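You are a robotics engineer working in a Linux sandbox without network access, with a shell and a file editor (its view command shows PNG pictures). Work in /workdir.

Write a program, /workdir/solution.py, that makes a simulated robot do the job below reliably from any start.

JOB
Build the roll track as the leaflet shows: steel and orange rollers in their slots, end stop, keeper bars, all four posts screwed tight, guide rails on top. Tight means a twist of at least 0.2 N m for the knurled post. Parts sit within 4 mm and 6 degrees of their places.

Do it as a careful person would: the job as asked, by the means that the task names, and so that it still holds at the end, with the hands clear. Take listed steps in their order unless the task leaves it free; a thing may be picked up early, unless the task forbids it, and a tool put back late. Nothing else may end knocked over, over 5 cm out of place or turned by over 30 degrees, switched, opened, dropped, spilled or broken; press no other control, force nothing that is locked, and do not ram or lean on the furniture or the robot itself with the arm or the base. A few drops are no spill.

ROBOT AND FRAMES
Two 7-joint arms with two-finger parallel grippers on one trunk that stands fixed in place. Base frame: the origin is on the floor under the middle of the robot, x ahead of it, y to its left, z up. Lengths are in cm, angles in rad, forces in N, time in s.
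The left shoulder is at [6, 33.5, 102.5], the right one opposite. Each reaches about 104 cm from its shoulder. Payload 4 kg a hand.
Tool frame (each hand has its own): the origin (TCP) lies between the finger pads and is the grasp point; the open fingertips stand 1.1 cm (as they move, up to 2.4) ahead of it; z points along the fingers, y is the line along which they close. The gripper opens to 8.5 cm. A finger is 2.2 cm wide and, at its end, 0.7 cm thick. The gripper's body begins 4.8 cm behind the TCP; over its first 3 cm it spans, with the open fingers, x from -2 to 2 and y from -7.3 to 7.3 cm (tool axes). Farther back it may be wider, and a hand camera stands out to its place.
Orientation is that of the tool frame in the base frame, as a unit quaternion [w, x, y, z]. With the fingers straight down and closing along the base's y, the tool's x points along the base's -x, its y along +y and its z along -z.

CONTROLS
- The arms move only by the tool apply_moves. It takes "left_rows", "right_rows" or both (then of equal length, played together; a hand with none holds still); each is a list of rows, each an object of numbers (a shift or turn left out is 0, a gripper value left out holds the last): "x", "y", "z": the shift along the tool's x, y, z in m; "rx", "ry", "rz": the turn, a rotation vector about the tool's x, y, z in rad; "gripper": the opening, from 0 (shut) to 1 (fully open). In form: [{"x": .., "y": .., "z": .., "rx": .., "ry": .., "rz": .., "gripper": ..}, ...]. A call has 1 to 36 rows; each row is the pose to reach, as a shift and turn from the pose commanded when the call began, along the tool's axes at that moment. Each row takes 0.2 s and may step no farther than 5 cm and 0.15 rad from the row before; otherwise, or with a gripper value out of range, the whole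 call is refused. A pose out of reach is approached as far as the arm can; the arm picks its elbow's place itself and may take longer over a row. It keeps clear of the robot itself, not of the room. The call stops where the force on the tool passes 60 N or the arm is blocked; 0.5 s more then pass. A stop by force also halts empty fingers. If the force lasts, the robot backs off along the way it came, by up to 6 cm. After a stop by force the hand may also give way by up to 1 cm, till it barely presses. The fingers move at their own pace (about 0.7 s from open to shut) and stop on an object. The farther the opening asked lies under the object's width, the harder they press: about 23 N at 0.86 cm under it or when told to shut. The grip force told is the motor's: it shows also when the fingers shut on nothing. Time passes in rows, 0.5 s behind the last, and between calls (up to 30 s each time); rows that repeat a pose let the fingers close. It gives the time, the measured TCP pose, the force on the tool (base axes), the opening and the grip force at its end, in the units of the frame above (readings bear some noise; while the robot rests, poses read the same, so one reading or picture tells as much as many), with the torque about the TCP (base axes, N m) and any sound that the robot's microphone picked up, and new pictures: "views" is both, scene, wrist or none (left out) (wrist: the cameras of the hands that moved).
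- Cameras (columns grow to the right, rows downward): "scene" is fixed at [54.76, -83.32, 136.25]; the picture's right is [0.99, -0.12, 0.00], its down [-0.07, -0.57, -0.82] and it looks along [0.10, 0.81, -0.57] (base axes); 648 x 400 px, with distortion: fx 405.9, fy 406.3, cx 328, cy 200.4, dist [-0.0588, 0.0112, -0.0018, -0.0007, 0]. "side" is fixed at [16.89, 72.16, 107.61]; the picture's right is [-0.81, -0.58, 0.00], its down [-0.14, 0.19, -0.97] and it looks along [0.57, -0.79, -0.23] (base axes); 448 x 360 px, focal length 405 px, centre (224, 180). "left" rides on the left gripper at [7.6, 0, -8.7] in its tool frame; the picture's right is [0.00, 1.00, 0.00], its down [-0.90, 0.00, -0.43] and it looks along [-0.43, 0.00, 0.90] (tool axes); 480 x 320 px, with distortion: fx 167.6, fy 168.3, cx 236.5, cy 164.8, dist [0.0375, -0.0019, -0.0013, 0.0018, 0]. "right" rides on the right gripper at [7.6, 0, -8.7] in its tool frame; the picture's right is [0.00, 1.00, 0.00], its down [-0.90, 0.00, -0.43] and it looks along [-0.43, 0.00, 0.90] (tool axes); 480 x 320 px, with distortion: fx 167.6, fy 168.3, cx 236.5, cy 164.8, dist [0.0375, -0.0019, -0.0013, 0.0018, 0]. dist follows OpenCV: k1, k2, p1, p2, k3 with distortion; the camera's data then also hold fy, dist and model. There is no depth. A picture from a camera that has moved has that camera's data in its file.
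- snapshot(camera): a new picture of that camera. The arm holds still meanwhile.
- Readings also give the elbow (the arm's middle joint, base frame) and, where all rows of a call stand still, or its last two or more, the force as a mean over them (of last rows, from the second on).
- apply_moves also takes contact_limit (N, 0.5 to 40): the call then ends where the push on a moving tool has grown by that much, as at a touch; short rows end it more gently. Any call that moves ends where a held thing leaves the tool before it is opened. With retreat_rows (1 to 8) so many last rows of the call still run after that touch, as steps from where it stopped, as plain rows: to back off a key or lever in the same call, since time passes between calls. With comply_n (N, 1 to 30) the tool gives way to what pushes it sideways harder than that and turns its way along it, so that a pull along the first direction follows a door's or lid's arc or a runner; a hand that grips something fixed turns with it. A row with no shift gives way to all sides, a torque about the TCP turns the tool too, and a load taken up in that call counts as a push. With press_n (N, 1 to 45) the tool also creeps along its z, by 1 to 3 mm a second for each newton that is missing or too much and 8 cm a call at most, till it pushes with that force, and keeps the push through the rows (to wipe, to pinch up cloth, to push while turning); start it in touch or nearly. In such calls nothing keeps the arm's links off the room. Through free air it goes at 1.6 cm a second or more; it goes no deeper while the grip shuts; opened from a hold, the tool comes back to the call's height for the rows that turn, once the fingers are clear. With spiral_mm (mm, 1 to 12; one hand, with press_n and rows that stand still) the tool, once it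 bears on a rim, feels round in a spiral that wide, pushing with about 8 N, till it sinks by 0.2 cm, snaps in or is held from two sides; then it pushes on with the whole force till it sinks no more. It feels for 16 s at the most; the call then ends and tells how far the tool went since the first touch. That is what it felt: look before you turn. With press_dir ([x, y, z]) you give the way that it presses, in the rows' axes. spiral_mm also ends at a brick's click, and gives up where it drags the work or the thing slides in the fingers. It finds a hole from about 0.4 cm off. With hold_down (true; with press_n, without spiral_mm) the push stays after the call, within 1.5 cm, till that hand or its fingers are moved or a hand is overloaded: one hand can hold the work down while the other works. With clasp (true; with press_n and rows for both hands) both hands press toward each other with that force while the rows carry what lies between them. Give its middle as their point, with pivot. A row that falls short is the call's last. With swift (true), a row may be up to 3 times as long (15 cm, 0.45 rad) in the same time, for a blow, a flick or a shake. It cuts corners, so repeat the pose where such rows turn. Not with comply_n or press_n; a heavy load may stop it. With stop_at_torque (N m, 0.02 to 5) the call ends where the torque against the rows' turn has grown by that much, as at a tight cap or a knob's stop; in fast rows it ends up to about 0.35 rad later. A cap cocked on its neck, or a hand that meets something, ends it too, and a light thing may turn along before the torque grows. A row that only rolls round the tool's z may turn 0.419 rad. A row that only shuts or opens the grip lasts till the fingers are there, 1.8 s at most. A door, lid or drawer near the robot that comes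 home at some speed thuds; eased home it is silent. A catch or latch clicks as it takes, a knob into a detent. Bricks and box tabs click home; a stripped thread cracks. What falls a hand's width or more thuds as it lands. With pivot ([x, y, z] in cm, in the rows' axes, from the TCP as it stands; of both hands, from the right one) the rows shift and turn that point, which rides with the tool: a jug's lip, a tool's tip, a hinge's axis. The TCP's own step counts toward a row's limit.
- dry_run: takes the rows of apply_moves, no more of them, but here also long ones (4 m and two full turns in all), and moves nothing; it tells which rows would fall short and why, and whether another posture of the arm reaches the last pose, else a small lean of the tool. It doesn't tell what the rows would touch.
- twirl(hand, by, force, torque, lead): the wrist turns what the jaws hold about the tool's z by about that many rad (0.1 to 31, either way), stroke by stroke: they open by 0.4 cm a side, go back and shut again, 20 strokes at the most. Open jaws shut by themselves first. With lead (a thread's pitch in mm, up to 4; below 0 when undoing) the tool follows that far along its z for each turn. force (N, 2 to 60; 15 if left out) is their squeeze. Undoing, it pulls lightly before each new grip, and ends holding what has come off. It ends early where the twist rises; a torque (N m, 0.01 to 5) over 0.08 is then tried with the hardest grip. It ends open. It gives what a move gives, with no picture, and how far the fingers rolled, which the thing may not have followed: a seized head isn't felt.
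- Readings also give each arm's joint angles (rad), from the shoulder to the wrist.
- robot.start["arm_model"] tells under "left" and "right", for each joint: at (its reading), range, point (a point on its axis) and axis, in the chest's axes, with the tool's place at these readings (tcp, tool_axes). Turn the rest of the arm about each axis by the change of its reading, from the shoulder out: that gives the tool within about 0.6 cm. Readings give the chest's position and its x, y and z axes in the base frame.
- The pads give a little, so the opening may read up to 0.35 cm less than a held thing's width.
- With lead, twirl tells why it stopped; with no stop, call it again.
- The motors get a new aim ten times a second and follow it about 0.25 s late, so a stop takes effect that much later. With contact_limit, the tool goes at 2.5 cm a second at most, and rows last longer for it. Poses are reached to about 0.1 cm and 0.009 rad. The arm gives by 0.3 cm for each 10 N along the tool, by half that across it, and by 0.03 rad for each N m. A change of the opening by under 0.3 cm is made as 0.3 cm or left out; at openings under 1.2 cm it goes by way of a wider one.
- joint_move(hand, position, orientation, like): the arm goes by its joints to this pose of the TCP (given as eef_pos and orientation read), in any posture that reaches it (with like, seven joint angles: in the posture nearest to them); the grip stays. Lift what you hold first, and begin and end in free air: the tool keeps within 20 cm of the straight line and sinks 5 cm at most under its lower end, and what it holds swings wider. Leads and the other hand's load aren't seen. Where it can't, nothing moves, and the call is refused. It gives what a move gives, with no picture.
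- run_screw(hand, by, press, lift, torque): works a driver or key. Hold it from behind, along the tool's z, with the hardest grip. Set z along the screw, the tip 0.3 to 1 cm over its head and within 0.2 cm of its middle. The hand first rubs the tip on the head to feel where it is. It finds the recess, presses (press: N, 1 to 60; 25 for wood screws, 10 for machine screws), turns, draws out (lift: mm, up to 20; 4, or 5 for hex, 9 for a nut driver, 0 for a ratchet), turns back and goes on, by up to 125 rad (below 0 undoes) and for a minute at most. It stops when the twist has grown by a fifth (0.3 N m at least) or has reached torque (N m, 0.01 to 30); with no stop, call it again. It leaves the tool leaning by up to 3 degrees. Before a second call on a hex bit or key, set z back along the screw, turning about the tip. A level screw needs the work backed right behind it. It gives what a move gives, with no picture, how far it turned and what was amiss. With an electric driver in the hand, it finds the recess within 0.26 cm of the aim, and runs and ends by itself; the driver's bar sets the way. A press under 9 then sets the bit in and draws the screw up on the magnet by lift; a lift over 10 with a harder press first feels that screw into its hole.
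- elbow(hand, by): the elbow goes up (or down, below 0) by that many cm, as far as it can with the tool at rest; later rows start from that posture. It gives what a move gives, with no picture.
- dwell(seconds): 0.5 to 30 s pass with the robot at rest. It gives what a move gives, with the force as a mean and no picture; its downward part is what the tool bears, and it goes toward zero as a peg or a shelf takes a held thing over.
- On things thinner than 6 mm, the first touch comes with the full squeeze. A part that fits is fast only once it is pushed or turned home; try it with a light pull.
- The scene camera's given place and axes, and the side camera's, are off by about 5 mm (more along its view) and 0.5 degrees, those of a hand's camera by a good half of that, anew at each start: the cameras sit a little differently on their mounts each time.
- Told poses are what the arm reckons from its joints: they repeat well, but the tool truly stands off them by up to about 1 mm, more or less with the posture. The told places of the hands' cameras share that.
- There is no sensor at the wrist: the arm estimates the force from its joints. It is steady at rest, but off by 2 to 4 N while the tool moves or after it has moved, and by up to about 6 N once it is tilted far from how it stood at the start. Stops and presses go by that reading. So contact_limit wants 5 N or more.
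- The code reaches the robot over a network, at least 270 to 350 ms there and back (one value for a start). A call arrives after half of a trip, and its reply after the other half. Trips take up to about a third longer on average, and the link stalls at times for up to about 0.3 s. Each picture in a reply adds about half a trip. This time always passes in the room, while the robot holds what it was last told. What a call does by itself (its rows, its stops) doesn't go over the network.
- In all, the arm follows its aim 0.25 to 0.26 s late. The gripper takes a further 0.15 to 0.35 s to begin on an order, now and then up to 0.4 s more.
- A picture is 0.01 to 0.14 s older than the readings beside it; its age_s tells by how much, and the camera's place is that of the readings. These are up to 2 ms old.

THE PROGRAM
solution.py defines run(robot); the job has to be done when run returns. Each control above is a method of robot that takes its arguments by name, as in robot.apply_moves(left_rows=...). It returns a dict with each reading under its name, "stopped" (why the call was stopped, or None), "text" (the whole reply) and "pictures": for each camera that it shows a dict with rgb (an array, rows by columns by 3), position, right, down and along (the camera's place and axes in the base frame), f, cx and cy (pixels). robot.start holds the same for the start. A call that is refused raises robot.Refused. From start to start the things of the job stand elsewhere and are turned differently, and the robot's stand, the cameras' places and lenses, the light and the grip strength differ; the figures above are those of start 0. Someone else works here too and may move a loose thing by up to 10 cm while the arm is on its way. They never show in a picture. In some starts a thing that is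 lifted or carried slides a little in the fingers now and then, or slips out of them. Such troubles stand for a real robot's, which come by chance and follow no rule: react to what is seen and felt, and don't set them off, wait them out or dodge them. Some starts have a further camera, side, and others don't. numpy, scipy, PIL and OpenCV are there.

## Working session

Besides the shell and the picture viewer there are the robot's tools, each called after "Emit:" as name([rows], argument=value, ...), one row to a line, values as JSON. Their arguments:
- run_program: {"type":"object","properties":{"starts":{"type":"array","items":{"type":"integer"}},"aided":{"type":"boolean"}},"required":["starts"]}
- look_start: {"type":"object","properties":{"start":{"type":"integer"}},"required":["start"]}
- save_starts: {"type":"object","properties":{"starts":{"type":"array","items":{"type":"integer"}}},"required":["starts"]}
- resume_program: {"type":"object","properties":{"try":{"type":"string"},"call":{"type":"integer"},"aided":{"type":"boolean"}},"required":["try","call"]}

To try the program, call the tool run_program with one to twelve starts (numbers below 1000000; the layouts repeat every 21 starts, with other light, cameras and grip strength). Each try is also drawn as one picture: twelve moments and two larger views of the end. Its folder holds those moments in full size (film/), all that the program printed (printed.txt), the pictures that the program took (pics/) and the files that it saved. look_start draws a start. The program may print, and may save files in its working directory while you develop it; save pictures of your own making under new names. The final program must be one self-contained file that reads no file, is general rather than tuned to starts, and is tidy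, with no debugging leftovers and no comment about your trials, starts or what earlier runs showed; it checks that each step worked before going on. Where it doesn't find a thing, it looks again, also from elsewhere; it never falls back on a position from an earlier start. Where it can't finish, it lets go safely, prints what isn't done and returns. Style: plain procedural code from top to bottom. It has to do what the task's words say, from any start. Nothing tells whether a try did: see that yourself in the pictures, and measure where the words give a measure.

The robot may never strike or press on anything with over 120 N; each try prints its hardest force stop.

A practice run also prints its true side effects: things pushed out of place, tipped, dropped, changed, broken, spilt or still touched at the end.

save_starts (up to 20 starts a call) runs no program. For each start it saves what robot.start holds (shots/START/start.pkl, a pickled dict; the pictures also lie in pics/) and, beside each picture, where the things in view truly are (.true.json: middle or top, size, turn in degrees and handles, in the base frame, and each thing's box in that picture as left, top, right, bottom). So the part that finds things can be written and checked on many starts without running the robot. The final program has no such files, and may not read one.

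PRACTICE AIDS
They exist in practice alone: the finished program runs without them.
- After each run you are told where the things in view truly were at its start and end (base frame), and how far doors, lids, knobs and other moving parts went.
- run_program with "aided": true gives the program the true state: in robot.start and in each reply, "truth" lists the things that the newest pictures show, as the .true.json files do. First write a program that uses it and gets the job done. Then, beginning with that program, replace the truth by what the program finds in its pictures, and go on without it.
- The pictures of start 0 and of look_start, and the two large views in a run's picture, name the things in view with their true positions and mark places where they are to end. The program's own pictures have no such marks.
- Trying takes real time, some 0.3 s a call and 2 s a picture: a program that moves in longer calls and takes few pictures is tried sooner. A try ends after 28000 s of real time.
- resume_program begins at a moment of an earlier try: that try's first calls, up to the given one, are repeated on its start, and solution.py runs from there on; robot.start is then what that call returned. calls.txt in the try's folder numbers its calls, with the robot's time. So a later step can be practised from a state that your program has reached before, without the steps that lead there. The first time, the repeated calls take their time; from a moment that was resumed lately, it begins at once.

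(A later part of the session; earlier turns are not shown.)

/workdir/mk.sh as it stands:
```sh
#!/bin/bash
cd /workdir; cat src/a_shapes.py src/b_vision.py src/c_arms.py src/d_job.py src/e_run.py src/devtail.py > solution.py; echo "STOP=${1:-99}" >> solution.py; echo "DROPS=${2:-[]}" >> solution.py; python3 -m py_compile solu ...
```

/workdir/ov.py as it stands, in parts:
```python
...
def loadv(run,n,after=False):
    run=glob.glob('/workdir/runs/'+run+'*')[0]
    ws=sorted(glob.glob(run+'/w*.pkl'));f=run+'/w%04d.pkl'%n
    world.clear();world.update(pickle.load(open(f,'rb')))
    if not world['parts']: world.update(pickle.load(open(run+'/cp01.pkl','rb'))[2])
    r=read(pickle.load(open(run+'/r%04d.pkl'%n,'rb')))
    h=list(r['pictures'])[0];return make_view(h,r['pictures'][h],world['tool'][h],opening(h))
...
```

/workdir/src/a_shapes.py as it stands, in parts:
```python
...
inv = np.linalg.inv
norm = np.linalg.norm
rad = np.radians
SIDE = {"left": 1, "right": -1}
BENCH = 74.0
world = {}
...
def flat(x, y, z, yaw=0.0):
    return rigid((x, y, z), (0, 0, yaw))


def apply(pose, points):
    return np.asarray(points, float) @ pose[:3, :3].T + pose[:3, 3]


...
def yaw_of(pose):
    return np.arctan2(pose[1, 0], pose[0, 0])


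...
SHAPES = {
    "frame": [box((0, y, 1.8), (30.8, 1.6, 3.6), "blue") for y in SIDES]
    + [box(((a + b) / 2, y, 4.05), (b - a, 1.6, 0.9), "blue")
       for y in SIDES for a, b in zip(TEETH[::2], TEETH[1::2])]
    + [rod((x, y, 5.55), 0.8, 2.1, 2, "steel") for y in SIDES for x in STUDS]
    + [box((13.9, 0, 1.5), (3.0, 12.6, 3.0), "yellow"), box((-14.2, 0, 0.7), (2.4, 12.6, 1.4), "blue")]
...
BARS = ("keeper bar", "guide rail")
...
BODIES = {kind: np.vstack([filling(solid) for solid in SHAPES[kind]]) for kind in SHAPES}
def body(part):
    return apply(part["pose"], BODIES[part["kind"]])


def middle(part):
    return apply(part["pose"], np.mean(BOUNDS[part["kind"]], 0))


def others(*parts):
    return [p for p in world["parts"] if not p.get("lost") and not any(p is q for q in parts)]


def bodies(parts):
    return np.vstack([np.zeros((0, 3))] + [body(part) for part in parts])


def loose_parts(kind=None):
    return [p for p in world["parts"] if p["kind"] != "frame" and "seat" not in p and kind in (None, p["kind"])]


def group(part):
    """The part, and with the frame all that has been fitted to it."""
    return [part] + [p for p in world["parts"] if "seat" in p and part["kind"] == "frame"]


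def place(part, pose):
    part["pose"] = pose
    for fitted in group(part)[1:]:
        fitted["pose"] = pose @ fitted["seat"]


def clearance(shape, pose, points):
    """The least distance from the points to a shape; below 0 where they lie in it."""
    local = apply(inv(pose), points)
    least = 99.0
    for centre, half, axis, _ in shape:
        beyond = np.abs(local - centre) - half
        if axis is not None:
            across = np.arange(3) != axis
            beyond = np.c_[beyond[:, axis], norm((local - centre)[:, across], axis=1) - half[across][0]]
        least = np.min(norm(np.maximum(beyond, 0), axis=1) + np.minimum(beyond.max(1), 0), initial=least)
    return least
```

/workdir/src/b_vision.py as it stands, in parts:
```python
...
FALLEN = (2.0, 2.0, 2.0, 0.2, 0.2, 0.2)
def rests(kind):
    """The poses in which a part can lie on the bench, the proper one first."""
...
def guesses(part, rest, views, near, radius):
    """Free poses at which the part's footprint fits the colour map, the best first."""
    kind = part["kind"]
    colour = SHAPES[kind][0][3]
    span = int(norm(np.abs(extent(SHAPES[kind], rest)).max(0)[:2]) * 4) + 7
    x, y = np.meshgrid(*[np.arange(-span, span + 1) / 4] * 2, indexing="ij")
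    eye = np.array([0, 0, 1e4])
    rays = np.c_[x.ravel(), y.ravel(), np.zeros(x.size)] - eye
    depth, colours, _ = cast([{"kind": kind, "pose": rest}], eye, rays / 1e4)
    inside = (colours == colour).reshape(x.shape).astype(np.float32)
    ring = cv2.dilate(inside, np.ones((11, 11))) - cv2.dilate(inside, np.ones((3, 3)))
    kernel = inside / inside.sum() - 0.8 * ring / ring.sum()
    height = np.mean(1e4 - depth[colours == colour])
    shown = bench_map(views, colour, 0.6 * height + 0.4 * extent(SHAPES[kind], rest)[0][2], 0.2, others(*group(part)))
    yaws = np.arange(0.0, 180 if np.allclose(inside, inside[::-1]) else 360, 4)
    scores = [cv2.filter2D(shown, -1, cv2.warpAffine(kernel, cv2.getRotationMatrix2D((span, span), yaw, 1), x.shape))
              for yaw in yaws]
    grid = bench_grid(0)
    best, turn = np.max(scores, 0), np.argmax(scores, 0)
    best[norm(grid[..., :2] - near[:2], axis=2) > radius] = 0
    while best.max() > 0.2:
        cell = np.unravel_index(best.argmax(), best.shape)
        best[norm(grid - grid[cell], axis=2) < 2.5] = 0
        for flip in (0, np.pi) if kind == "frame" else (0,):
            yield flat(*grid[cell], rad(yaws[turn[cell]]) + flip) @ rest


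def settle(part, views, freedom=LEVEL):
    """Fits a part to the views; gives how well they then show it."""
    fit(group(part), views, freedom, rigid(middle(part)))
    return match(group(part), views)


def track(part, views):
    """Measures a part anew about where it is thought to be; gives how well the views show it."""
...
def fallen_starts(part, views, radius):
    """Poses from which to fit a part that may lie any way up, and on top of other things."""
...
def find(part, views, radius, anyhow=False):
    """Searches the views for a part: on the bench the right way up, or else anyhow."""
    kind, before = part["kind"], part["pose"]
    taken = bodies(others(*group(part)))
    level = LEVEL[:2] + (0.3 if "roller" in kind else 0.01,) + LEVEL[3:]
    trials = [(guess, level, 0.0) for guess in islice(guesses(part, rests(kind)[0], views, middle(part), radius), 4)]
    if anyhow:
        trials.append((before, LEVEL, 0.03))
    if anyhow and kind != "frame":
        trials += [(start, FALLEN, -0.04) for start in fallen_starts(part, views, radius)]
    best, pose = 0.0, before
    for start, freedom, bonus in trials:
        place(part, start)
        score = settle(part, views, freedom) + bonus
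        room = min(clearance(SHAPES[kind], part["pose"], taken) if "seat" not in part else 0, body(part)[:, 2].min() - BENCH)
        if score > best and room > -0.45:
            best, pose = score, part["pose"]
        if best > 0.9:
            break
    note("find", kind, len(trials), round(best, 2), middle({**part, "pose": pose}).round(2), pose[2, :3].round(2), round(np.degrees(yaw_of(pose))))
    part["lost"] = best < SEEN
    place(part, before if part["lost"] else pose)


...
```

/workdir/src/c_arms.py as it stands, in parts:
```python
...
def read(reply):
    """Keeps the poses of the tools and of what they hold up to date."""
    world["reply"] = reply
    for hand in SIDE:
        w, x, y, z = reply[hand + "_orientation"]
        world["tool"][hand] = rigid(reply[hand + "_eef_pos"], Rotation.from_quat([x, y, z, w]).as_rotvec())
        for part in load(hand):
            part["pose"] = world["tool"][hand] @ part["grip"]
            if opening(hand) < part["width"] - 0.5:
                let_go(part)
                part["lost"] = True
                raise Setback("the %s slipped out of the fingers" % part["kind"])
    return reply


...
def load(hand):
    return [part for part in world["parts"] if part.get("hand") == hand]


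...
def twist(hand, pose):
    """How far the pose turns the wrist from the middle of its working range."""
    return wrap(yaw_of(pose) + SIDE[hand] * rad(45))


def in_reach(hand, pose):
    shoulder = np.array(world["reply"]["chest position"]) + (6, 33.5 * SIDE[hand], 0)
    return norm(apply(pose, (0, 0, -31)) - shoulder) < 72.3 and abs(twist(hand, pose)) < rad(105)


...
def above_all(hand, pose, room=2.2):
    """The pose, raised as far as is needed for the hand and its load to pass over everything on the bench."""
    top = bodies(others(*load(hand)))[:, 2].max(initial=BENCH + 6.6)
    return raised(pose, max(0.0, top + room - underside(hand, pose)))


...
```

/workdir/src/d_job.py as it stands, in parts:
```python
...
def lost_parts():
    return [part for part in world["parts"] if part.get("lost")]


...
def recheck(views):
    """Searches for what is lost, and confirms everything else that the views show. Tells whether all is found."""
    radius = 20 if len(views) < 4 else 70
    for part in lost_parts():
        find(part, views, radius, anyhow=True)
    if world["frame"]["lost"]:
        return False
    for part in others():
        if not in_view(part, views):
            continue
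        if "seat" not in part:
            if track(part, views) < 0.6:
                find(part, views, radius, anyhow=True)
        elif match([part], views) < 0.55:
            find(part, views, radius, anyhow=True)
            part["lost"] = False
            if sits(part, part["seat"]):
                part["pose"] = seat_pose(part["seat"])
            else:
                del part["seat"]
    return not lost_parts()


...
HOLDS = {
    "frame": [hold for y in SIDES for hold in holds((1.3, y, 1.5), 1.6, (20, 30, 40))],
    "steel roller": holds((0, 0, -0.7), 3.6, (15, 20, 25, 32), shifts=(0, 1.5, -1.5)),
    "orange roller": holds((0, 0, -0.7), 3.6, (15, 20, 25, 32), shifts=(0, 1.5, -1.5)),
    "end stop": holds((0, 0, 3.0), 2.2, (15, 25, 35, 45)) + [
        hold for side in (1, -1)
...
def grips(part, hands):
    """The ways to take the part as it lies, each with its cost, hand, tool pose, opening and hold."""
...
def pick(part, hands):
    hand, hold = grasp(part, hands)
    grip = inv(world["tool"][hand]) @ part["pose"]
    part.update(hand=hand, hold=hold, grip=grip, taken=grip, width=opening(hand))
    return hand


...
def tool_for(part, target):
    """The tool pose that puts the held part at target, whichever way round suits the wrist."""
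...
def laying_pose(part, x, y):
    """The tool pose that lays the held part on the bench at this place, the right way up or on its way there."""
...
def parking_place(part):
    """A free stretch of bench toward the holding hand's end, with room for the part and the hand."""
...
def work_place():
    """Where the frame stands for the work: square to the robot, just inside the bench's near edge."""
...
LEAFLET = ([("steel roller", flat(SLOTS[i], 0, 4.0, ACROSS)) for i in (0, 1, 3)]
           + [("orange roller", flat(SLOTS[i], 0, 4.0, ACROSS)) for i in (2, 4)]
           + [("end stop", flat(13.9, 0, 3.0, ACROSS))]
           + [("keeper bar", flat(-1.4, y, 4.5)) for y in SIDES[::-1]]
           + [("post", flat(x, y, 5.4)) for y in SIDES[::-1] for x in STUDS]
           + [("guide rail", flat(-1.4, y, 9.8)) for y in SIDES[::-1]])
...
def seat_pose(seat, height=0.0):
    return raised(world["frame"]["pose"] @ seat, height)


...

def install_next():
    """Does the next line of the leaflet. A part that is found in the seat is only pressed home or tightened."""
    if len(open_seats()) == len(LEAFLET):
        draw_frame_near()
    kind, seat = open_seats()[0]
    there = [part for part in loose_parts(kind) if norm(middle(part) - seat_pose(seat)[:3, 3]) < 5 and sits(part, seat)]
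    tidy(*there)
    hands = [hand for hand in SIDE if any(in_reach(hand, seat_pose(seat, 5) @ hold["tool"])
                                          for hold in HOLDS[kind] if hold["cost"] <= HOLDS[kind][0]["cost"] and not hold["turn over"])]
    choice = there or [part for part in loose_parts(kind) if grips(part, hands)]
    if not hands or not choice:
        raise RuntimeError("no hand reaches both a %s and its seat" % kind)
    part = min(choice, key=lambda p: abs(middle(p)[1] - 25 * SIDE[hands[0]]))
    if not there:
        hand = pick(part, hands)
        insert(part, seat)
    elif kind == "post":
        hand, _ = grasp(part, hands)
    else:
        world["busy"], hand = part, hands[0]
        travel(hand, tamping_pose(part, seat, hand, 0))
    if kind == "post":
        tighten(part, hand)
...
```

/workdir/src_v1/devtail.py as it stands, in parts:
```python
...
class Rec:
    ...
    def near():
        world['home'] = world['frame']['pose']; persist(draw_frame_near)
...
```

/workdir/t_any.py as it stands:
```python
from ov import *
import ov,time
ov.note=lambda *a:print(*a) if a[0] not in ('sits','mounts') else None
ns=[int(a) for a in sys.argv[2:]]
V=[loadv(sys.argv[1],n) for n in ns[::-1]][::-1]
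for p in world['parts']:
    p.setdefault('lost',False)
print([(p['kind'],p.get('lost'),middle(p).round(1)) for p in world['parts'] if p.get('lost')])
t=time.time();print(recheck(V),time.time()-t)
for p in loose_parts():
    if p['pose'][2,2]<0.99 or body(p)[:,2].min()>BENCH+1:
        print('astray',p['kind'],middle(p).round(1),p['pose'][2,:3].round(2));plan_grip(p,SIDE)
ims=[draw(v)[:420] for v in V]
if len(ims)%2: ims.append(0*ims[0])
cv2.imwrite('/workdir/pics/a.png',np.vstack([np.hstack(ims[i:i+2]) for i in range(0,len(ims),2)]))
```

View /workdir/pics/a.png

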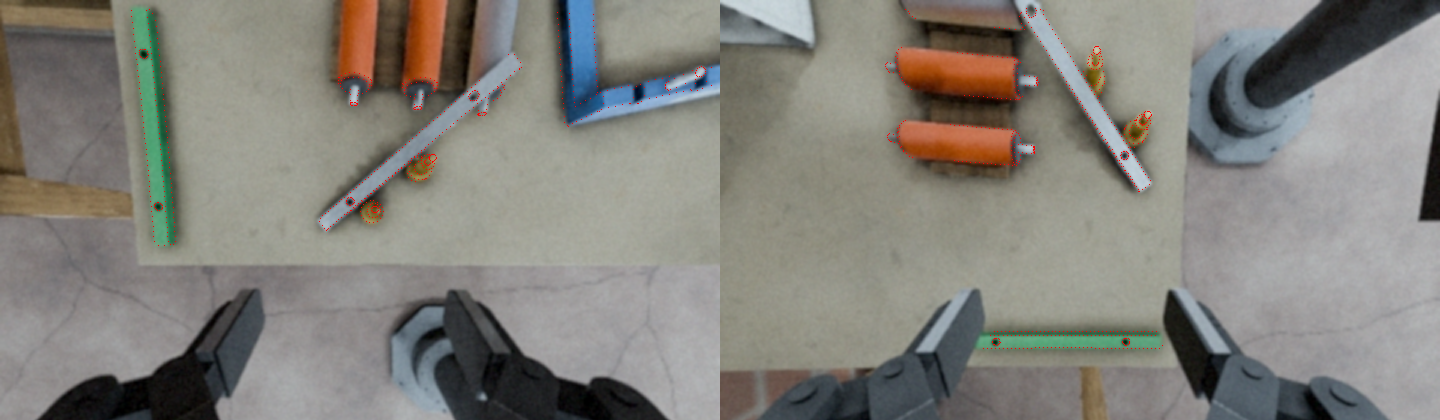

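```bash
cd /workdir && python3 - <<'EOF'
s=open('/workdir/src/d_job.py').read()
s=s.replace('''            if track(part, views) < 0.6:
                find(part, views, radius, anyhow=True)
''','''            score = track(part, views)
            if score < 0.6:
                find(part, views, radius, anyhow=True)
                part["lost"] &= score < 0.3
''')
open('/workdir/src/d_job.py','w').write(s)
EOF
python3 t_any.py 014_start30 62 64 66 67 69 | grep -v "^track\|^along"; grep -h "^find steel" runs/014*/log.txt | cut -c1-80 | head -40 | awk '{print $4,$5,$6,$7}' | tr '\n' ';'; echo; grep -h "^track steel" runs/01[24]*/log.txt | awk '{print $4}' | sort -n | tr '\n' ' '
```

```text
[('keeper bar', True, array([64.4, 38.2, 83. ]))]
find keeper bar 58 0.59 [69.84  1.78 75.14] [ 0.02  1.   -0.01] 101
find steel roller 32 0.57 [75.81 24.01 76.31] [0. 0. 1.] 176
True 17.872270107269287
astray keeper bar [69.7  1.7 75.1] [ 0.02  1.   -0.01]
plan keeper bar left -0.03 2.5 [69.39  3.86 77.74] -80 (0, 5, 50)
[0.79, 0.78, 0.61, 0.41];[0.78, 0.61, 0.77, 0.43];[0.61, 0.28, 0.12, 0.29];[0.65, 0.68, 0.64, 0.33];[0.65, 0.64, 0.09, 0.56];[0.64, 0.09, 0.43, 0.34];[0.17, 0.12, 0.33] [75.77;[0.17, 0.1, 0.31] [93.64;[0.1, 0.1, 0.09] [47.1;[0.1, 0.08, 0.33] [93.52;[0.08, 0.33, 0.3] [93.52;[0.08, 0.33, 0.3] [93.52;[0.08, 0.33, 0.3] [93.52;[0.09, 0.12, 0.31] [93.69;[0.73, 0.67, 0.62, 0.24];[0.67, 0.62, 0.09, 0.21];[0.62, 0.09, 0.17, 0.18];[0.77, 0.79, 0.75, 0.37];[0.77, 0.75, 0.34, 0.77];[0.75, 0.03, 0.05, 0.24];[0.87, 0.79] [ 75.86;[0.79, 0.68, 0.35, 0.25];[0.68, 0.25, 0.32, 0.29];[0.67, 0.74, 0.6, 0.43];[0.67, 0.6, 0.67, 0.16];[0.6, 0.16, 0.29, 0.28];[0.66, 0.57, 0.65, 0.11];[0.57, 0.65, 0.11, 0.08];[0.57, 0.11, 0.08, 0.22];[0.81, 0.71] [ 76.41;[0.71, 0.61, 0.36, 0.27];[0.61, 0.16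, 0.28, 0.33];[0.7, 0.68, 0.67, 0.09];[0.68, 0.67, 0.09, 0.3];[0.67, 0.09, 0.36, 0.27];[0.83, 0.84] [ 74.37;[0.83, 0.67] [ 73.91;[0.67, 0.03, 0.13, 0.27];[0.74, 0.73, 0.57, 0.16];[0.73, 0.57, 0.16, 0.4];
0.02 0.02 0.02 0.02 0.02 0.04 0.07 0.1 0.1 0.1 0.12 0.13 0.18 0.26 0.28 0.33 0.33 0.34 0.48 0.48 0.48 0.52 0.53 0.55 0.57 0.57 0.57 0.58 0.58 0.59 0.59 0.6 0.61 0.61 0.61 0.62 0.62 0.62 0.62 0.63 0.64 0.64 0.64 0.64 0.64 0.64 0.65 0.65 0.65 0.65 0.65 0.65 0.65 0.66 0.66 0.66 0.66 0.66 0.66 0.66 0.66 0.66 0.66 0.66 0.67 0.67 0.67 0.67 0.67 0.67 0.68 0.68 0.68 0.68 0.68 0.68 0.69 0.69 0.69 0.7 0.7 0.7 0.71 0.71 0.71 0.71 0.72 0.72 0.73 0.73 0.73 0.73 0.73 0.73 0.73 0.73 0.74 0.74 0.74 0.75 0.75 0.75 0.75 0.75 0.75 0.75 0.75 0.76 0.76 0.76 0.77 0.77 0.77 0.78 0.78 0.78 0.78 0.78 0.78 0.79 0.79 0.79 0.79 0.79 0.8 0.8 0.8 0.81 0.81 0.81 0.81 0.81 0.81 0.81 0.81 0.82 0.82 0.82 0.82 0.82 0.82 0.82 0.82 0.82 0.82 0.82 0.82 0.82 0.82 0.82 0.82 0.83 0.83 0.83 0.83 0.83 0.83 0.83 0.83 0.83 0.83 0.83 0.84 0.84 0.84 0.84 0.84 0.85 0.85 0.85 0.85 0.85 0.85 0.85 0.85 0.85 0.85 0.86 0.86 0.86 0.86 0.86 0.86 0.86 0.86 0.86 0.86 0.86 0.86 0.86 0.86 0.87 0.87 0.87 0.87 0.87 0.87 0.87 0.87 0.88 0.88 0.88 0.88 0.88 0.88 0.88 0.88 0.88 0.88 0.89 0.89 0.89 0.89 0.9 0.91 0.92 
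```

```bash
cd /workdir && cat > t_dbg.py <<'EOF'
from ov import *
import ov,time
ns=[int(a) for a in sys.argv[2:]]
V=[loadv(sys.argv[1],n) for n in ns[::-1]][::-1]
for p in world['parts']: p.setdefault('lost',False)
p=lost_parts()[0]
print([(q['kind'],middle(q).round(1)) for q in world['parts'] if q['kind'] in BARS])
seen=[]
for s in fallen_starts(p,V,70):
    place(p,s);m0=middle(p);sc=settle(p,V,FALLEN);seen.append((round(sc,2),m0.round(1),middle(p).round(1),p['pose'][2,:3].round(2)))
for s in sorted(seen,key=lambda s:-s[0])[:12]: print(*s)
print(set((round(s[1][0]/3)*3,round(s[1][1]/3)*3) for s in seen))
EOF
python3 t_dbg.py 014_start30 62 64 66 67 69
```

```text
[('keeper bar', array([64.4, 38.2, 83. ])), ('keeper bar', array([ 66. , -55. ,  74.5])), ('guide rail', array([66. , 61. , 74.6])), ('guide rail', array([ 66. , -61. ,  74.6]))]
0.72 [87.9 -5.7 80.8] [91.1 -4.3 77.7] [ 0.4   0.86 -0.32]
0.65 [88.  -2.7 80.5] [93.3 -3.  75.6] [0.31 0.21 0.93]
0.63 [94.2 -2.  74.5] [93.8 -2.2 75.1] [-0.    0.41  0.91]
0.63 [69.2  2.3 76.3] [69.3  2.2 76.4] [-0.  1. -0.]
0.63 [69.2  2.3 76.3] [69.8  1.8 75.1] [ 0.02  1.   -0.01]
0.62 [92.8 -2.3 76. ] [93.5 -2.2 75.4] [0.01 0.41 0.91]
0.62 [91.2 -2.3 77.5] [94.5 -2.9 74.4] [0.31 0.22 0.93]
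0.62 [89.8 -2.2 79. ] [94.1 -2.9 74.8] [0.31 0.25 0.92]
0.62 [89.4 -2.5 79.3] [92.3 -2.5 76.5] [0.2  0.93 0.31]
0.61 [92.8  0.3 76. ] [94.9 -0.7 73.9] [ 0.3  -0.6   0.75]
0.59 [90.7 -2.2 77.8] [92.2 -2.3 76.7] [0.11 0.93 0.34]
0.58 [87.7 -3.2 80.8] [91.  -2.8 77.7] [0.23 0.9  0.38]
{(63, 39), (87, -3), (90, -3), (87, 9), (69, -3), (90, 0), (69, 0), (93, -3), (69, 3), (93, 0), (99, -15), (87, -6)}
```

View /workdir/pics/a.png

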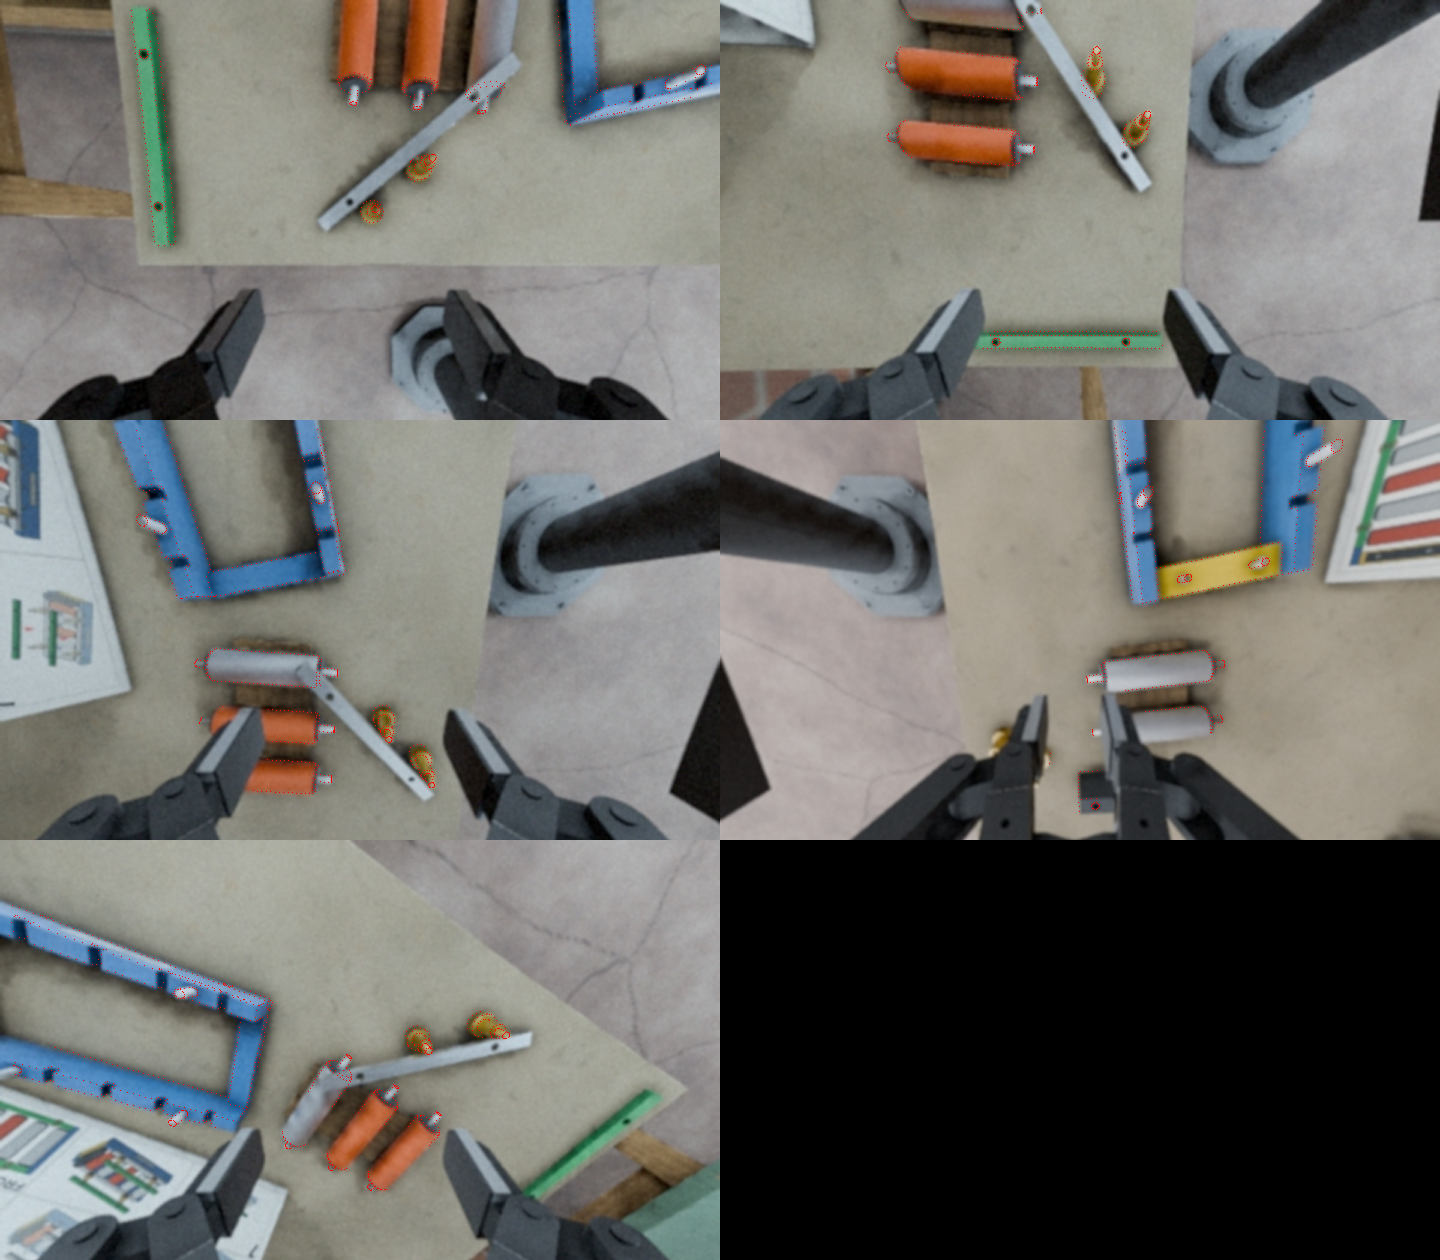

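```bash
cd /workdir && python3 - <<'EOF'
s=open('/workdir/src/a_shapes.py').read()
i=s.index('def clearance')
s=s[:i]+'''def distances(shape, pose, points):
    """How far each point is from a shape; below 0 where it lies in it."""
    local = apply(inv(pose), points)
    least = np.full(len(points), 99.0)
    for centre, half, axis, _ in shape:
        beyond = np.abs(local - centre) - half
        if axis is not None:
            across = np.arange(3) != axis
            beyond = np.c_[beyond[:, axis], norm((local - centre)[:, across], axis=1) - half[across][0]]
        least = np.minimum(least, norm(np.maximum(beyond, 0), axis=1) + np.minimum(beyond.max(1), 0))
    return least


def clearance(shape, pose, points):
    return distances(shape, pose, points).min(initial=99.0)


def overlap(part):
    """The share of the part that would lie well inside other parts or the bench."""
    points = body(part)[::7]
    gaps = [distances(SHAPES[p["kind"]], p["pose"], points) for p in others(*group(part))]
    return np.mean(np.min(gaps + [points[:, 2] - BENCH + 0.1], 0) < -0.3)


'''
open('/workdir/src/a_shapes.py','w').write(s)
s=open('/workdir/src/b_vision.py').read()
s=s.replace('''    best[norm(grid[..., :2] - near[:2], axis=2) > radius] = 0
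''','''    best[(norm(grid[..., :2] - near[:2], axis=2) > radius) | (grid[..., 0] > 85)] = 0
''')
s=s.replace('''        for flip in (0, np.pi) if kind == "frame" else (0,):
            yield flat(*grid[cell], rad(yaws[turn[cell]]) + flip) @ rest
''','''        for flip in (0, np.pi) if kind == "frame" else (0,):
            pose = flat(*grid[cell], rad(yaws[turn[cell]]) + flip) @ rest
            if kind == "frame" or overlap({"kind": kind, "pose": pose}) < 0.25:
                yield pose
''')
s=s.replace('''    taken = bodies(others(*group(part)))
''','''    part["lost"] = True
''')
s=s.replace('''        room = min(clearance(SHAPES[kind], part["pose"], taken) if "seat" not in part else 0, body(part)[:, 2].min() - BENCH)
        if score > best and room > -0.45:''','''        if score > best and overlap(part) < 0.1 and middle(part)[0] < 86:''')
open('/workdir/src/b_vision.py','w').write(s)
s=open('/workdir/src/d_job.py').read()
s=s.replace('''    radius = 20 if len(views) < 4 else 70
    for part in lost_parts():
        find(part, views, radius, anyhow=True)
''','''    for radius in (20, 70) if len(views) > 4 else (20,):
        for part in lost_parts():
            find(part, views, radius, anyhow=True)
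''')
s=s.replace('''                find(part, views, radius, anyhow=True)
                part["lost"] &=''','''                find(part, views, 20, anyhow=True)
                part["lost"] &=''')
s=s.replace('''            find(part, views, radius, anyhow=True)
            part["lost"] = False''','''            find(part, views, 20, anyhow=True)
            part["lost"] = False''')
open('/workdir/src/d_job.py','w').write(s)
EOF
python3 t_any.py 014_start30 62 64 66 67 69 | grep -v "^track\|^along"; python3 t_dbg.py 014_start30 62 64 66 67 69 | head -8
```

```text
[('keeper bar', True, array([64.4, 38.2, 83. ]))]
find keeper bar 58 0.92 [63.73 32.57 76.83] [-0.18 -0.11  0.98] 129
True 9.349112749099731
astray keeper bar [63.7 32.6 76.8] [-0.18 -0.11  0.98]
plan keeper bar left -1.44 3.2 [61.77 34.57 78.66] -52 None
[('keeper bar', array([64.4, 38.2, 83. ])), ('keeper bar', array([ 66. , -55. ,  74.5])), ('guide rail', array([66. , 61. , 74.6])), ('guide rail', array([ 66. , -61. ,  74.6]))]
0.96 [64.  33.2 74.5] [63.7 32.6 76.8] [-0.18 -0.11  0.98]
0.96 [64.  32.8 76. ] [63.7 32.6 76.8] [-0.18 -0.12  0.98]
0.96 [64.  32.8 76. ] [63.7 32.6 76.8] [-0.18 -0.12  0.98]
0.96 [64.  32.7 76. ] [63.7 32.6 76.8] [-0.18 -0.12  0.98]
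0.96 [64.5 31.5 77.5] [63.7 32.5 76.9] [-0.18 -0.12  0.98]
0.96 [64.5 31.5 77.5] [63.7 32.6 76.8] [-0.18 -0.12  0.98]
0.96 [64.5 31.5 77.5] [63.7 32.6 76.9] [-0.18 -0.12  0.98]
```

```bash
cd /workdir && cat > t_hold.py <<'EOF'
from ov import *
import ov,time
ov.note=lambda *a:None
world.update(pickle.load(open('/tmp/w_014_start30.pkl','rb')))
fr=world['frame'];place(fr,work_place())
for p in world['parts']:
    if p['kind'] in BARS: p['lost']=True
for kind,seat in LEAFLET:
    print(kind[:5],''.join(hand[0] for hand in SIDE if any(in_reach(hand, seat_pose(seat, 5) @ hold["tool"]) for hold in HOLDS[kind] if hold["cost"] <= HOLDS[kind][0]["cost"] and not hold["turn over"])),end='; ')
print()
for kind in ('post','keeper bar','guide rail','end stop'):
  p=[q for q in world['parts'] if q['kind']==kind][0];p['lost']=False;keep=p['pose']
  for rest in rests(kind)[1:]:
    for yaw in range(0,360,45):
      p['pose']=flat(60,48,BENCH,rad(yaw))@rest
      pl=grips(p,SIDE)
      if not pl: print(kind,yaw,'NONE');continue
      c,hand,pose,wide,hold=pl[0]
      g=inv(pose)@p['pose'];p.update(hand=hand,hold=hold,grip=g,taken=g,width=hold['width'])
      try:
        x,y=parking_place(p);t=laying_pose(p,x,y);q=t@g
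        print(kind,yaw,hand,round(c,2),hold['turn over'],'park',x,y,'up',q[2,:3].round(2),'low',(apply(q,BODIES[kind])[:,2].min()-BENCH).round(2),'twist',round(np.degrees(twist(hand,t))))
      except RuntimeError as e: print(kind,yaw,hold['turn over'],e)
      p['hand']=None
  p['pose']=keep;p['lost']=kind in BARS
EOF
time python3 t_hold.py
```

```text
steel lr; steel lr; steel lr; orang lr; orang lr; end s lr; keepe lr; keepe lr; post l; post r; post lr; post lr; guide lr; guide lr; 
post 0 left -1.68 (90, 72, 0) park 58.0 52.0 up [-0.05  0.    1.  ] low 0.0 twist -45
post 45 left -1.68 (45, 0, 0) park 62.0 58.0 up [-1.  0.  0.] low 0.0 twist 0
post 90 left -1.7 (45, 0, 0) park 62.0 58.0 up [-1. -0.  0.] low 0.0 twist 0
post 135 left -1.7 (45, 0, 0) park 58.0 57.0 up [-1.  0.  0.] low 0.0 twist 0
post 180 left -1.7 (45, 0, 0) park 58.0 57.0 up [-1. -0.  0.] low 0.0 twist 0
post 225 left -1.68 (45, 0, 0) park 58.0 57.0 up [-1.  0.  0.] low 0.0 twist 0
post 270 left -1.68 (90, 72, 0) park 58.0 52.0 up [-0.05 -0.    1.  ] low 0.0 twist -45
post 315 left -1.68 (90, 72, 0) park 58.0 52.0 up [-0.05  0.    1.  ] low 0.0 twist -45
keeper bar 0 left -1.67 (0, 5, 50) park 66.0 50.0 up [0.03 0.65 0.76] low 0.02 twist 45
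keeper bar 45 left -1.65 (0, 5, 50) park 66.0 50.0 up [0.03 0.65 0.76] low 0.02 twist 45
keeper bar 90 left -1.67 (0, 5, 50) park 66.0 50.0 up [-0.03  0.65 -0.76] low 0.02 twist 45
keeper bar 135 left -1.69 (0, 5, 50) park 66.0 50.0 up [-0.03  0.65 -0.76] low 0.02 twist 45
keeper bar 180 left -1.68 (0, 5, 50) park 66.0 50.0 up [-0.03  0.65 -0.76] low 0.02 twist 45
keeper bar 225 left -1.66 (0, 5, 50) park 66.0 50.0 up [0.03 0.65 0.76] low 0.02 twist 45
keeper bar 270 left -1.68 (0, 5, 50) park 66.0 50.0 up [0.03 0.65 0.76] low 0.02 twist 45
keeper bar 315 left -1.69 (0, 5, 50) park 66.0 50.0 up [0.03 0.65 0.76] low 0.02 twist 45
guide rail 0 left -1.67 (0, 5, 50) park 66.0 50.0 up [0.03 0.65 0.76] low 0.01 twist 45
guide rail 45 left -1.65 (0, 5, 50) park 66.0 50.0 up [0.03 0.65 0.76] low 0.01 twist 45
guide rail 90 left -1.67 (0, 5, 50) park 66.0 50.0 up [-0.03  0.65 -0.76] low 0.01 twist 45
guide rail 135 left -1.69 (0, 5, 50) park 66.0 50.0 up [-0.03  0.65 -0.76] low 0.01 twist 45
guide rail 180 left -1.68 (0, 5, 50) park 66.0 50.0 up [-0.03  0.65 -0.76] low 0.01 twist 45
guide rail 225 left -1.67 (0, 5, 50) park 66.0 50.0 up [0.03 0.65 0.76] low 0.01 twist 45
guide rail 270 left -1.68 (0, 5, 50) park 66.0 50.0 up [0.03 0.65 0.76] low 0.01 twist 45
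guide rail 315 left -1.69 (0, 5, 50) park 66.0 50.0 up [0.03 0.65 0.76] low 0.01 twist 45
end stop 0 left -1.69 (90, 70, 0) park 60.0 50.0 up [1. 0. 0.] low 0.0 twist -45
end stop 45 left -1.67 (90, 70, 0) park 60.0 50.0 up [ 1.  0. -0.] low 0.0 twist -45
end stop 90 left -1.69 (90, 70, 0) park 60.0 50.0 up [-1.  0. -0.] low 0.0 twist -45
end stop 135 left -1.73 (90, 70, 0) park 60.0 50.0 up [-1.  0. -0.] low 0.0 twist -45
end stop 180 left -1.74 (90, 70, 0) park 60.0 50.0 up [-1.  0. -0.] low 0.0 twist -45
end stop 225 left -1.74 (90, 70, 0) park 60.0 50.0 up [1. 0. 0.] low 0.0 twist -45
end stop 270 left -1.74 (90, 70, 0) park 60.0 50.0 up [1. 0. 0.] low 0.0 twist -45
end stop 315 left -1.73 (90, 70, 0) park 60.0 50.0 up [ 1.  0. -0.] low 0.0 twist -45
end stop 0 NONE
end stop 45 left -1.71 (90, 70, 0) park 58.0 51.0 up [ 0. -0.  1.] low 0.0 twist -45
end stop 90 left -1.74 (90, 70, 0) park 58.0 51.0 up [-0.  0. -1.] low 0.0 twist -45
end stop 135 left -1.76 (90, 70, 0) park 58.0 51.0 up [-0.  0. -1.] low 0.0 twist -45
end stop 180 left -1.74 (90, 70, 0) park 58.0 51.0 up [-0.  0. -1.] low 0.0 twist -45
end stop 225 left -1.71 (90, 70, 0) park 58.0 51.0 up [ 0. -0.  1.] low 0.0 twist -45
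end stop 270 left -1.69 (90, 70, 0) park 58.0 51.0 up [ 0. -0.  1.] low 0.0 twist -45
end stop 315 left -1.69 (90, 70, 0) park 58.0 51.0 up [ 0. -0.  1.] low 0.0 twist -45
real	0m58.030s
user	0m41.948s
sys	0m16.118s
```

```bash
cd /workdir && python3 - <<'EOF'
s=open('/workdir/src/d_job.py').read()
old=s[s.index('    hands = [hand for hand in SIDE if any(in_reach'):s.index('    if not there:\n        hand = pick(part, hands)')]
new='''    hands = hands_for(kind, seat)
    choice = there or [part for part in loose_parts(kind) if grips(part, hands)]
    if not hands or not choice:
        raise RuntimeError("no hand reaches both a %s and its seat" % kind)
    part = max(choice, key=lambda p: middle(p)[1] * SIDE[hands[0]])
'''
s=s.replace(old,new)
s=s.replace('''def install_next():''','''def hands_for(kind, seat):
    """The hands that reach a seat, the nearer one first."""
    tools = [seat_pose(seat, 5) @ hold["tool"] for hold in HOLDS[kind] if hold["cost"] <= HOLDS[kind][0]["cost"]
             and not hold["turn over"]]
    hands = [hand for hand in SIDE if any(in_reach(hand, tool) for tool in tools)]
    return sorted(hands, key=lambda hand: -SIDE[hand] * seat_pose(seat)[1, 3])


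def install_next():''')
open('/workdir/src/d_job.py','w').write(s)
EOF
sed -n '/^def install/,/^def /p' src_v1/d_job.py | head -30; cat > t_seq.py <<'EOF'
from ov import *
import ov,time
ov.note=lambda *a:None
for run in sorted(glob.glob('runs/01[24]*')):
    world.clear();world.update(pickle.load(open(run+'/cp01.pkl','rb'))[2]);world['reply']={'chest position':pickle.load(open(sorted(glob.glob(run+'/r0*.pkl'))[0],'rb'))['chest position']}
    fr=world['frame'];place(fr,work_place());k=0
    for p in world['parts']:
        if p['kind'] in BARS: p['pose']=flat(66,(55 if p['kind'][0]=='k' else 61)*(-1)**k,BENCH);k+=1
    out=[]
    for kind,seat in LEAFLET:
        hands=hands_for(kind,seat);ch=[p for p in loose_parts(kind) if grips(p,hands)]
        if not ch: out.append(kind+' NONE');continue
        p=max(ch,key=lambda p:middle(p)[1]*SIDE[hands[0]]);c,hand,pose,wide,hold=grips(p,hands)[0]
        p.update(hand=hand,grip=inv(pose)@p['pose']);t=tool_for(p,seat_pose(seat,3));t2=above_all(hand,t)
        sh=np.array(world["reply"]["chest position"]) + (6, 33.5 * SIDE[hand], 0)
        out.append('%s%s%.0f/%.0f'%(kind[0],hand[0],norm(apply(t,(0,0,-31))-sh),np.degrees(twist(hand,t))))
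        p['hand']=None;p['seat']=seat;p['pose']=seat_pose(seat)
    print(run[-7:],round(np.degrees(yaw_of(fr['pose']))),*out)
EOF
time python3 t_seq.py
```

```text
def install(kind, seat):
    """One line of the leaflet: a part of this kind into its seat."""
    if len(group(world["frame"])) == 1:
        draw_frame_near()
    target = seat_pose(seat)
    hands = [hand for hand in SIDE if in_reach(hand, tool_pose(
        raised(target, 5)[:3, 3], -SIDE[hand] * rad(90 if "roller" not in kind else 0), rad(GRIPS[kind][2][0])))]
    if not hands:
        raise RuntimeError("the seat of the %s is out of reach" % kind)
    there = [p for p in loose_parts(kind) if seat_error(p, seat)[0] < 0.5]
    part = there[0] if there else min(loose_parts(kind), key=lambda p: abs(middle(p)[1] - 25 * SIDE[hands[0]]))
    if there and kind != "post":
        world["busy"], hand = part, hands[0]
        travel(hand, tool_pose(raised(target, 9)[:3, 3], yaw_of(world["tool"][hand]), rad(10)))
    elif there:
        hand = grasp(part, hands)
    else:
        hand = pick(part, hands)
        insert(part, seat)
    if kind == "post":
        tighten(part, hand)
    else:
        if part.get("hand"):
            release(part, 0.7)
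        press_home(part, seat, hand)
        lift(hand)
    part["pose"] = seat_pose(seat)
    view = look(hand)
    measure_frame(view)
    if track(part, [view]) < SEEN or seat_error(part, seat)[0] > 0.45:
_start4 -90 sl52/45 sr62/-45 sr56/-45 ol57/45 ol64/45 er47/-45 kl69/-45 kr57/45 pl68/-45 pr69/45 pl55/-45 pr57/45 gl70/-45 gr59/45
_start5 -90 sl52/45 sr62/-45 sr56/-45 ol57/45 ol64/45 er52/-45 kl69/-45 kr57/45 pl68/-45 pr69/45 pl56/-45 pr57/45 gl70/-45 gr59/45
_start6 -90 sl52/45 sr62/-45 sr56/-45 ol57/45 ol64/45 er52/-45 kl69/-45 kr57/45 pl68/-45 pr69/45 pl55/-45 pr57/45 gl70/-45 gr59/45
_start7 -90 sl53/45 sr61/-45 sr55/-45 ol58/45 ol65/45 er52/-45 kl69/-45 kr57/45 pl69/-45 pr69/45 pl56/-45 pr56/45 gl70/-45 gr58/45
start21 -90 sl52/45 sr63/-45 sr56/-45 ol57/45 ol63/45 er52/-45 kl68/-45 kr58/45 pl68/-45 pr70/45 pl55/-45 pr57/45 gl69/-45 gr59/45
start30 -90 sl52/45 sr62/-45 sr56/-45 ol57/45 ol64/45 er52/-45 kl68/-45 kr57/45 pl68/-45 pr69/45 pl55/-45 pr57/45 gl69/-45 gr59/45
start31 -90 sl52/45 sr62/-45 sr56/-45 ol57/45 ol64/45 er52/-45 kl69/-45 kr57/45 pl68/-45 pr69/45 pl55/-45 pr57/45 gl70/-45 gr59/45
start33 -90 sl52/45 sr62/-45 sr55/-45 ol58/45 ol65/45 er52/-45 kl69/-45 kr57/45 pl68/-45 pr69/45 pl56/-45 pr56/45 gl70/-45 gr58/45
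start34 -90 sl52/45 sr63/-45 sr56/-45 ol57/45 ol64/45 er52/-45 kl69/-45 kr58/45 pl68/-45 pr70/45 pl55/-45 pr57/45 gl70/-45 gr59/45
start37 -90 sl52/45 sr63/-45 sr56/-45 ol57/45 ol63/45 er52/-45 kl68/-45 kr58/45 pl68/-45 pr69/45 pl55/-45 pr57/45 gl69/-45 gr59/45
start40 -90 sl52/45 sr62/-45 sr56/-45 ol58/45 ol64/45 er52/-45 kl69/-45 kr57/45 pl68/-45 pr69/45 pl56/-45 pr56/45 gl70/-45 gr58/45
start41 -90 sl52/45 sr63/-45 sr58/-45 ol57/45 ol63/45 er52/-45 kl68/-45 kr58/45 pl68/-45 pr69/45 pl55/-45 pr57/45 gl69/-45 gr59/45
start51 -90 sl52/45 sr62/-45 sr56/-45 ol57/45 ol64/45 er52/-45 kl69/-45 kr57/45 pl68/-45 pr69/45 pl55/-45 pr57/45 gl70/-45 gr59/45
start54 -90 sl52/45 sr62/-45 sr55/-45 ol58/45 ol65/45 er52/-45 kl69/-45 kr57/45 pl68/-45 pr69/45 pl56/-45 pr56/45 gl70/-45 gr58/45
start58 -90 sl51/45 sr63/-45 sr56/-45 ol57/45 ol63/45 er52/-45 kl68/-45 kr58/45 pl67/-45 pr69/45 pl55/-45 pr57/45 gl69/-45 gr59/45
start61 -90 sl52/45 sr62/-45 sr56/-45 ol58/45 ol64/45 er52/-45 kl69/-45 kr57/45 pl68/-45 pr69/45 pl56/-45 pr56/45 gl70/-45 gr58/45
real	4m11.576s
user	4m9.161s
sys	0m0.058s
```

```bash
cd /workdir && ./mk.sh
```

```text
(no output)
```

Emit:
run_program(starts=[30,5,41])

```text
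start 30: the program ran to its end; ended at 1296 s after 427 calls; force stops 0; side effects: none; picture: runs/015_start30/film.png
truly, at the start (base frame, cm): track frame middle [77.8, 0.0, 77.3], turned -80.0 degrees; steel roller middle [75.8, 23.8, 76.4], turned -94.0 degrees; steel roller middle [76.1, -31.2, 76.4], turned -84.0 degrees; rubber brake roller middle [76.8, 37.8, 76.4], turned -94.0 degrees; steel roller middle [75.4, -24.2, 76.4], turned -84.0 degrees; rubber brake roller middle [76.3, 30.8, 76.4], turned -94.0 degrees; end stop middle [72.0, -40.3, 76.5], turned -87.0 degrees; keeper bar middle [61.5, 12.3, 74.4], turned -92.0 degrees; guide rail middle [56.2, 17.5, 74.6], turned -87.0 degrees; keeper bar middle [63.3, -15.3, 74.4], turned -89.0 degrees; guide rail middle [55.0, -15.9, 74.6], turned -93.0 degrees; knurled post middle [57.4, 36.1, 77.0], turned -79.0 degrees; knurled post middle [56.7, -33.5, 77.0], turned -90.0 degrees; knurled post middle [62.4, 30.6, 77.0], turned -94.0 degrees; knurled post middle [61.4, -36.6, 77.0], turned -100.0 degrees; short roller rack middle [75.7, -27.5, 74.5], turned -84.0 degrees
truly, at the end (base frame, cm): track frame middle [62.1, -0.3, 77.3], turned -90.0 degrees; steel roller middle [62.2, 11.8, 78.0], turned -90.0 degrees; steel roller middle [68.0, -53.9, 75.8], turned -90.0 degrees; rubber brake roller middle [62.3, 1.1, 78.0], turned -90.0 degrees; steel roller middle [62.1, 6.5, 78.0], turned -90.0 degrees; rubber brake roller middle [62.1, -9.8, 78.0], turned -90.0 degrees; end stop middle [62.0, -14.3, 79.5], turned -90.0 degrees; keeper bar middle [69.6, 1.2, 80.2], turned -88.0 degrees; guide rail middle [66.2, 60.5, 74.6], turned 2.0 degrees; keeper bar middle [55.4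, 1.2, 80.2], turned -88.0 degrees; guide rail middle [66.0, -61.0, 74.6], turned -180.0 degrees; knurled post middle [58.1, 50.5, 77.0], turned 136.0 degrees; knurled post middle [56.7, -33.5, 77.0], turned -90.0 degrees; knurled post middle [62.4, 30.6, 77.0], turned -94.0 degrees; knurled post middle [58.0, -48.5, 77.0], turned -105.0 degrees; long roller rack middle [76.3, 31.0, 74.5], turned -94.0 degrees
Stopped: the fingers missed the keeper bar. Not done: fit a steel roller, fit a steel roller, fit a keeper bar, fit a keeper bar, fit a post, fit a post, fit a post, fit a post, fit a guide rail, fit a guide rail.

start 5: the program ran to its end; ended at 1543 s after 417 calls; force stops 0; side effects: none; picture: runs/015_start5/film.png
truly, at the start (base frame, cm): track frame middle [72.3, -0.2, 77.3], turned -93.0 degrees; steel roller middle [74.3, 22.3, 76.4], turned -93.0 degrees; steel roller middle [79.6, -29.8, 76.4], turned -98.0 degrees; rubber brake roller middle [74.9, 36.3, 76.4], turned -93.0 degrees; steel roller middle [80.5, -22.9, 76.4], turned -98.0 degrees; rubber brake roller middle [74.6, 29.3, 76.4], turned -93.0 degrees; end stop middle [66.1, -39.8, 76.5], turned -83.0 degrees; keeper bar middle [61.0, 14.5, 74.4], turned -90.0 degrees; guide rail middle [57.4, 17.3, 74.6], turned -90.0 degrees; keeper bar middle [60.5, -14.6, 74.4], turned -93.0 degrees; guide rail middle [55.7, -16.0, 74.6], turned -86.0 degrees; knurled post middle [55.8, 34.4, 77.0], turned -97.0 degrees; knurled post middle [66.2, -26.2, 77.0], turned -108.0 degrees; knurled post middle [63.6, 31.1, 77.0], turned -112.0 degrees; knurled post middle [62.0, -32.7, 77.0], turned -58.0 degrees; long roller rack middle [74.6, 29.4, 74.5], turned -93.0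 degrees
truly, at the end (base frame, cm): track frame middle [70.3, -0.6, 77.3], turned -93.0 degrees; steel roller middle [70.8, 11.6, 78.0], turned -93.0 degrees; steel roller middle [69.9, -4.5, 78.0], turned -93.0 degrees; rubber brake roller middle [70.3, 0.8, 78.0], turned -93.0 degrees; steel roller middle [70.5, 6.2, 78.0], turned -93.0 degrees; rubber brake roller middle [69.6, -9.9, 78.0], turned -93.0 degrees; end stop middle [69.5, -14.4, 79.5], turned -93.0 degrees; keeper bar middle [77.5, 0.4, 78.9], turned -93.0 degrees; guide rail middle [77.4, 0.5, 84.4], turned -93.0 degrees; keeper bar middle [63.3, 1.2, 78.9], turned -93.0 degrees; guide rail middle [63.2, 1.1, 84.4], turned -93.0 degrees; knurled post middle [77.9, 8.5, 82.4], turned -160.0 degrees; knurled post middle [62.9, -6.9, 82.4], turned -76.0 degrees; knurled post middle [63.7, 9.3, 82.4], turned -176.0 degrees; knurled post middle [77.0, -7.6, 82.4], turned -35.0 degrees; long roller rack middle [74.6, 29.4, 74.5], turned -93.0 degrees
The roll track is built.

start 41: the program ran to its end; ended at 1496 s after 415 calls; force stops 0; side effects: none; picture: runs/015_start41/film.png
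truly, at the start (base frame, cm): track frame middle [75.1, 0.9, 77.3], turned -79.0 degrees; steel roller middle [74.6, 24.9, 76.4], turned -105.0 degrees; steel roller middle [77.1, -31.6, 76.4], turned -84.0 degrees; rubber brake roller middle [78.3, 38.4, 76.4], turned -105.0 degrees; steel roller middle [76.4, -24.6, 76.4], turned -84.0 degrees; rubber brake roller middle [76.4, 31.6, 76.4], turned -105.0 degrees; end stop middle [71.2, -38.4, 76.5], turned -98.0 degrees; keeper bar middle [60.1, 16.1, 74.4], turned -93.0 degrees; guide rail middle [55.1, 12.2, 74.6], turned -90.0 degrees; keeper bar middle [60.7, -13.9, 74.4], turned -85.0 degrees; guide rail middle [55.7, -14.9, 74.6], turned -90.0 degrees; knurled post middle [55.6, 34.8, 77.0], turned -71.0 degrees; knurled post middle [55.9, -31.9, 77.0], turned -81.0 degrees; knurled post middle [63.0, 37.0, 77.0], turned -106.0 degrees; knurled post middle [62.2, -33.2, 77.0], turned -113.0 degrees; short roller rack middle [76.7, -27.9, 74.5], turned -84.0 degrees
truly, at the end (base frame, cm): track frame middle [73.0, 0.9, 77.3], turned -80.0 degrees; steel roller middle [70.8, 12.9, 78.0], turned -80.0 degrees; steel roller middle [73.5, -3.0, 78.0], turned -80.0 degrees; rubber brake roller middle [72.7, 2.3, 78.0], turned -80.0 degrees; steel roller middle [71.7, 7.6, 78.0], turned -80.0 degrees; rubber brake roller middle [74.4, -8.3, 78.0], turned -80.0 degrees; end stop middle [75.2, -12.7, 79.5], turned -80.0 degrees; keeper bar middle [79.8, 3.5, 78.9], turned -81.0 degrees; guide rail middle [79.7, 3.4, 84.4], turned -80.0 degrees; keeper bar middle [65.8, 1.1, 78.9], turned -80.0 degrees; guide rail middle [65.7, 1.1, 84.4], turned -80.0 degrees; knurled post middle [64.4, 9.1, 82.4], turned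 -121.0 degrees; knurled post middle [67.1, -6.9, 82.4], turned -41.0 degrees; knurled post middle [78.4, 11.5, 82.4], turned -154.0 degrees; knurled post middle [81.1, -4.5, 82.4], turned -72.0 degrees; long roller rack middle [76.5, 31.7, 74.5], turned -105.0 degrees
The roll track is built.
```

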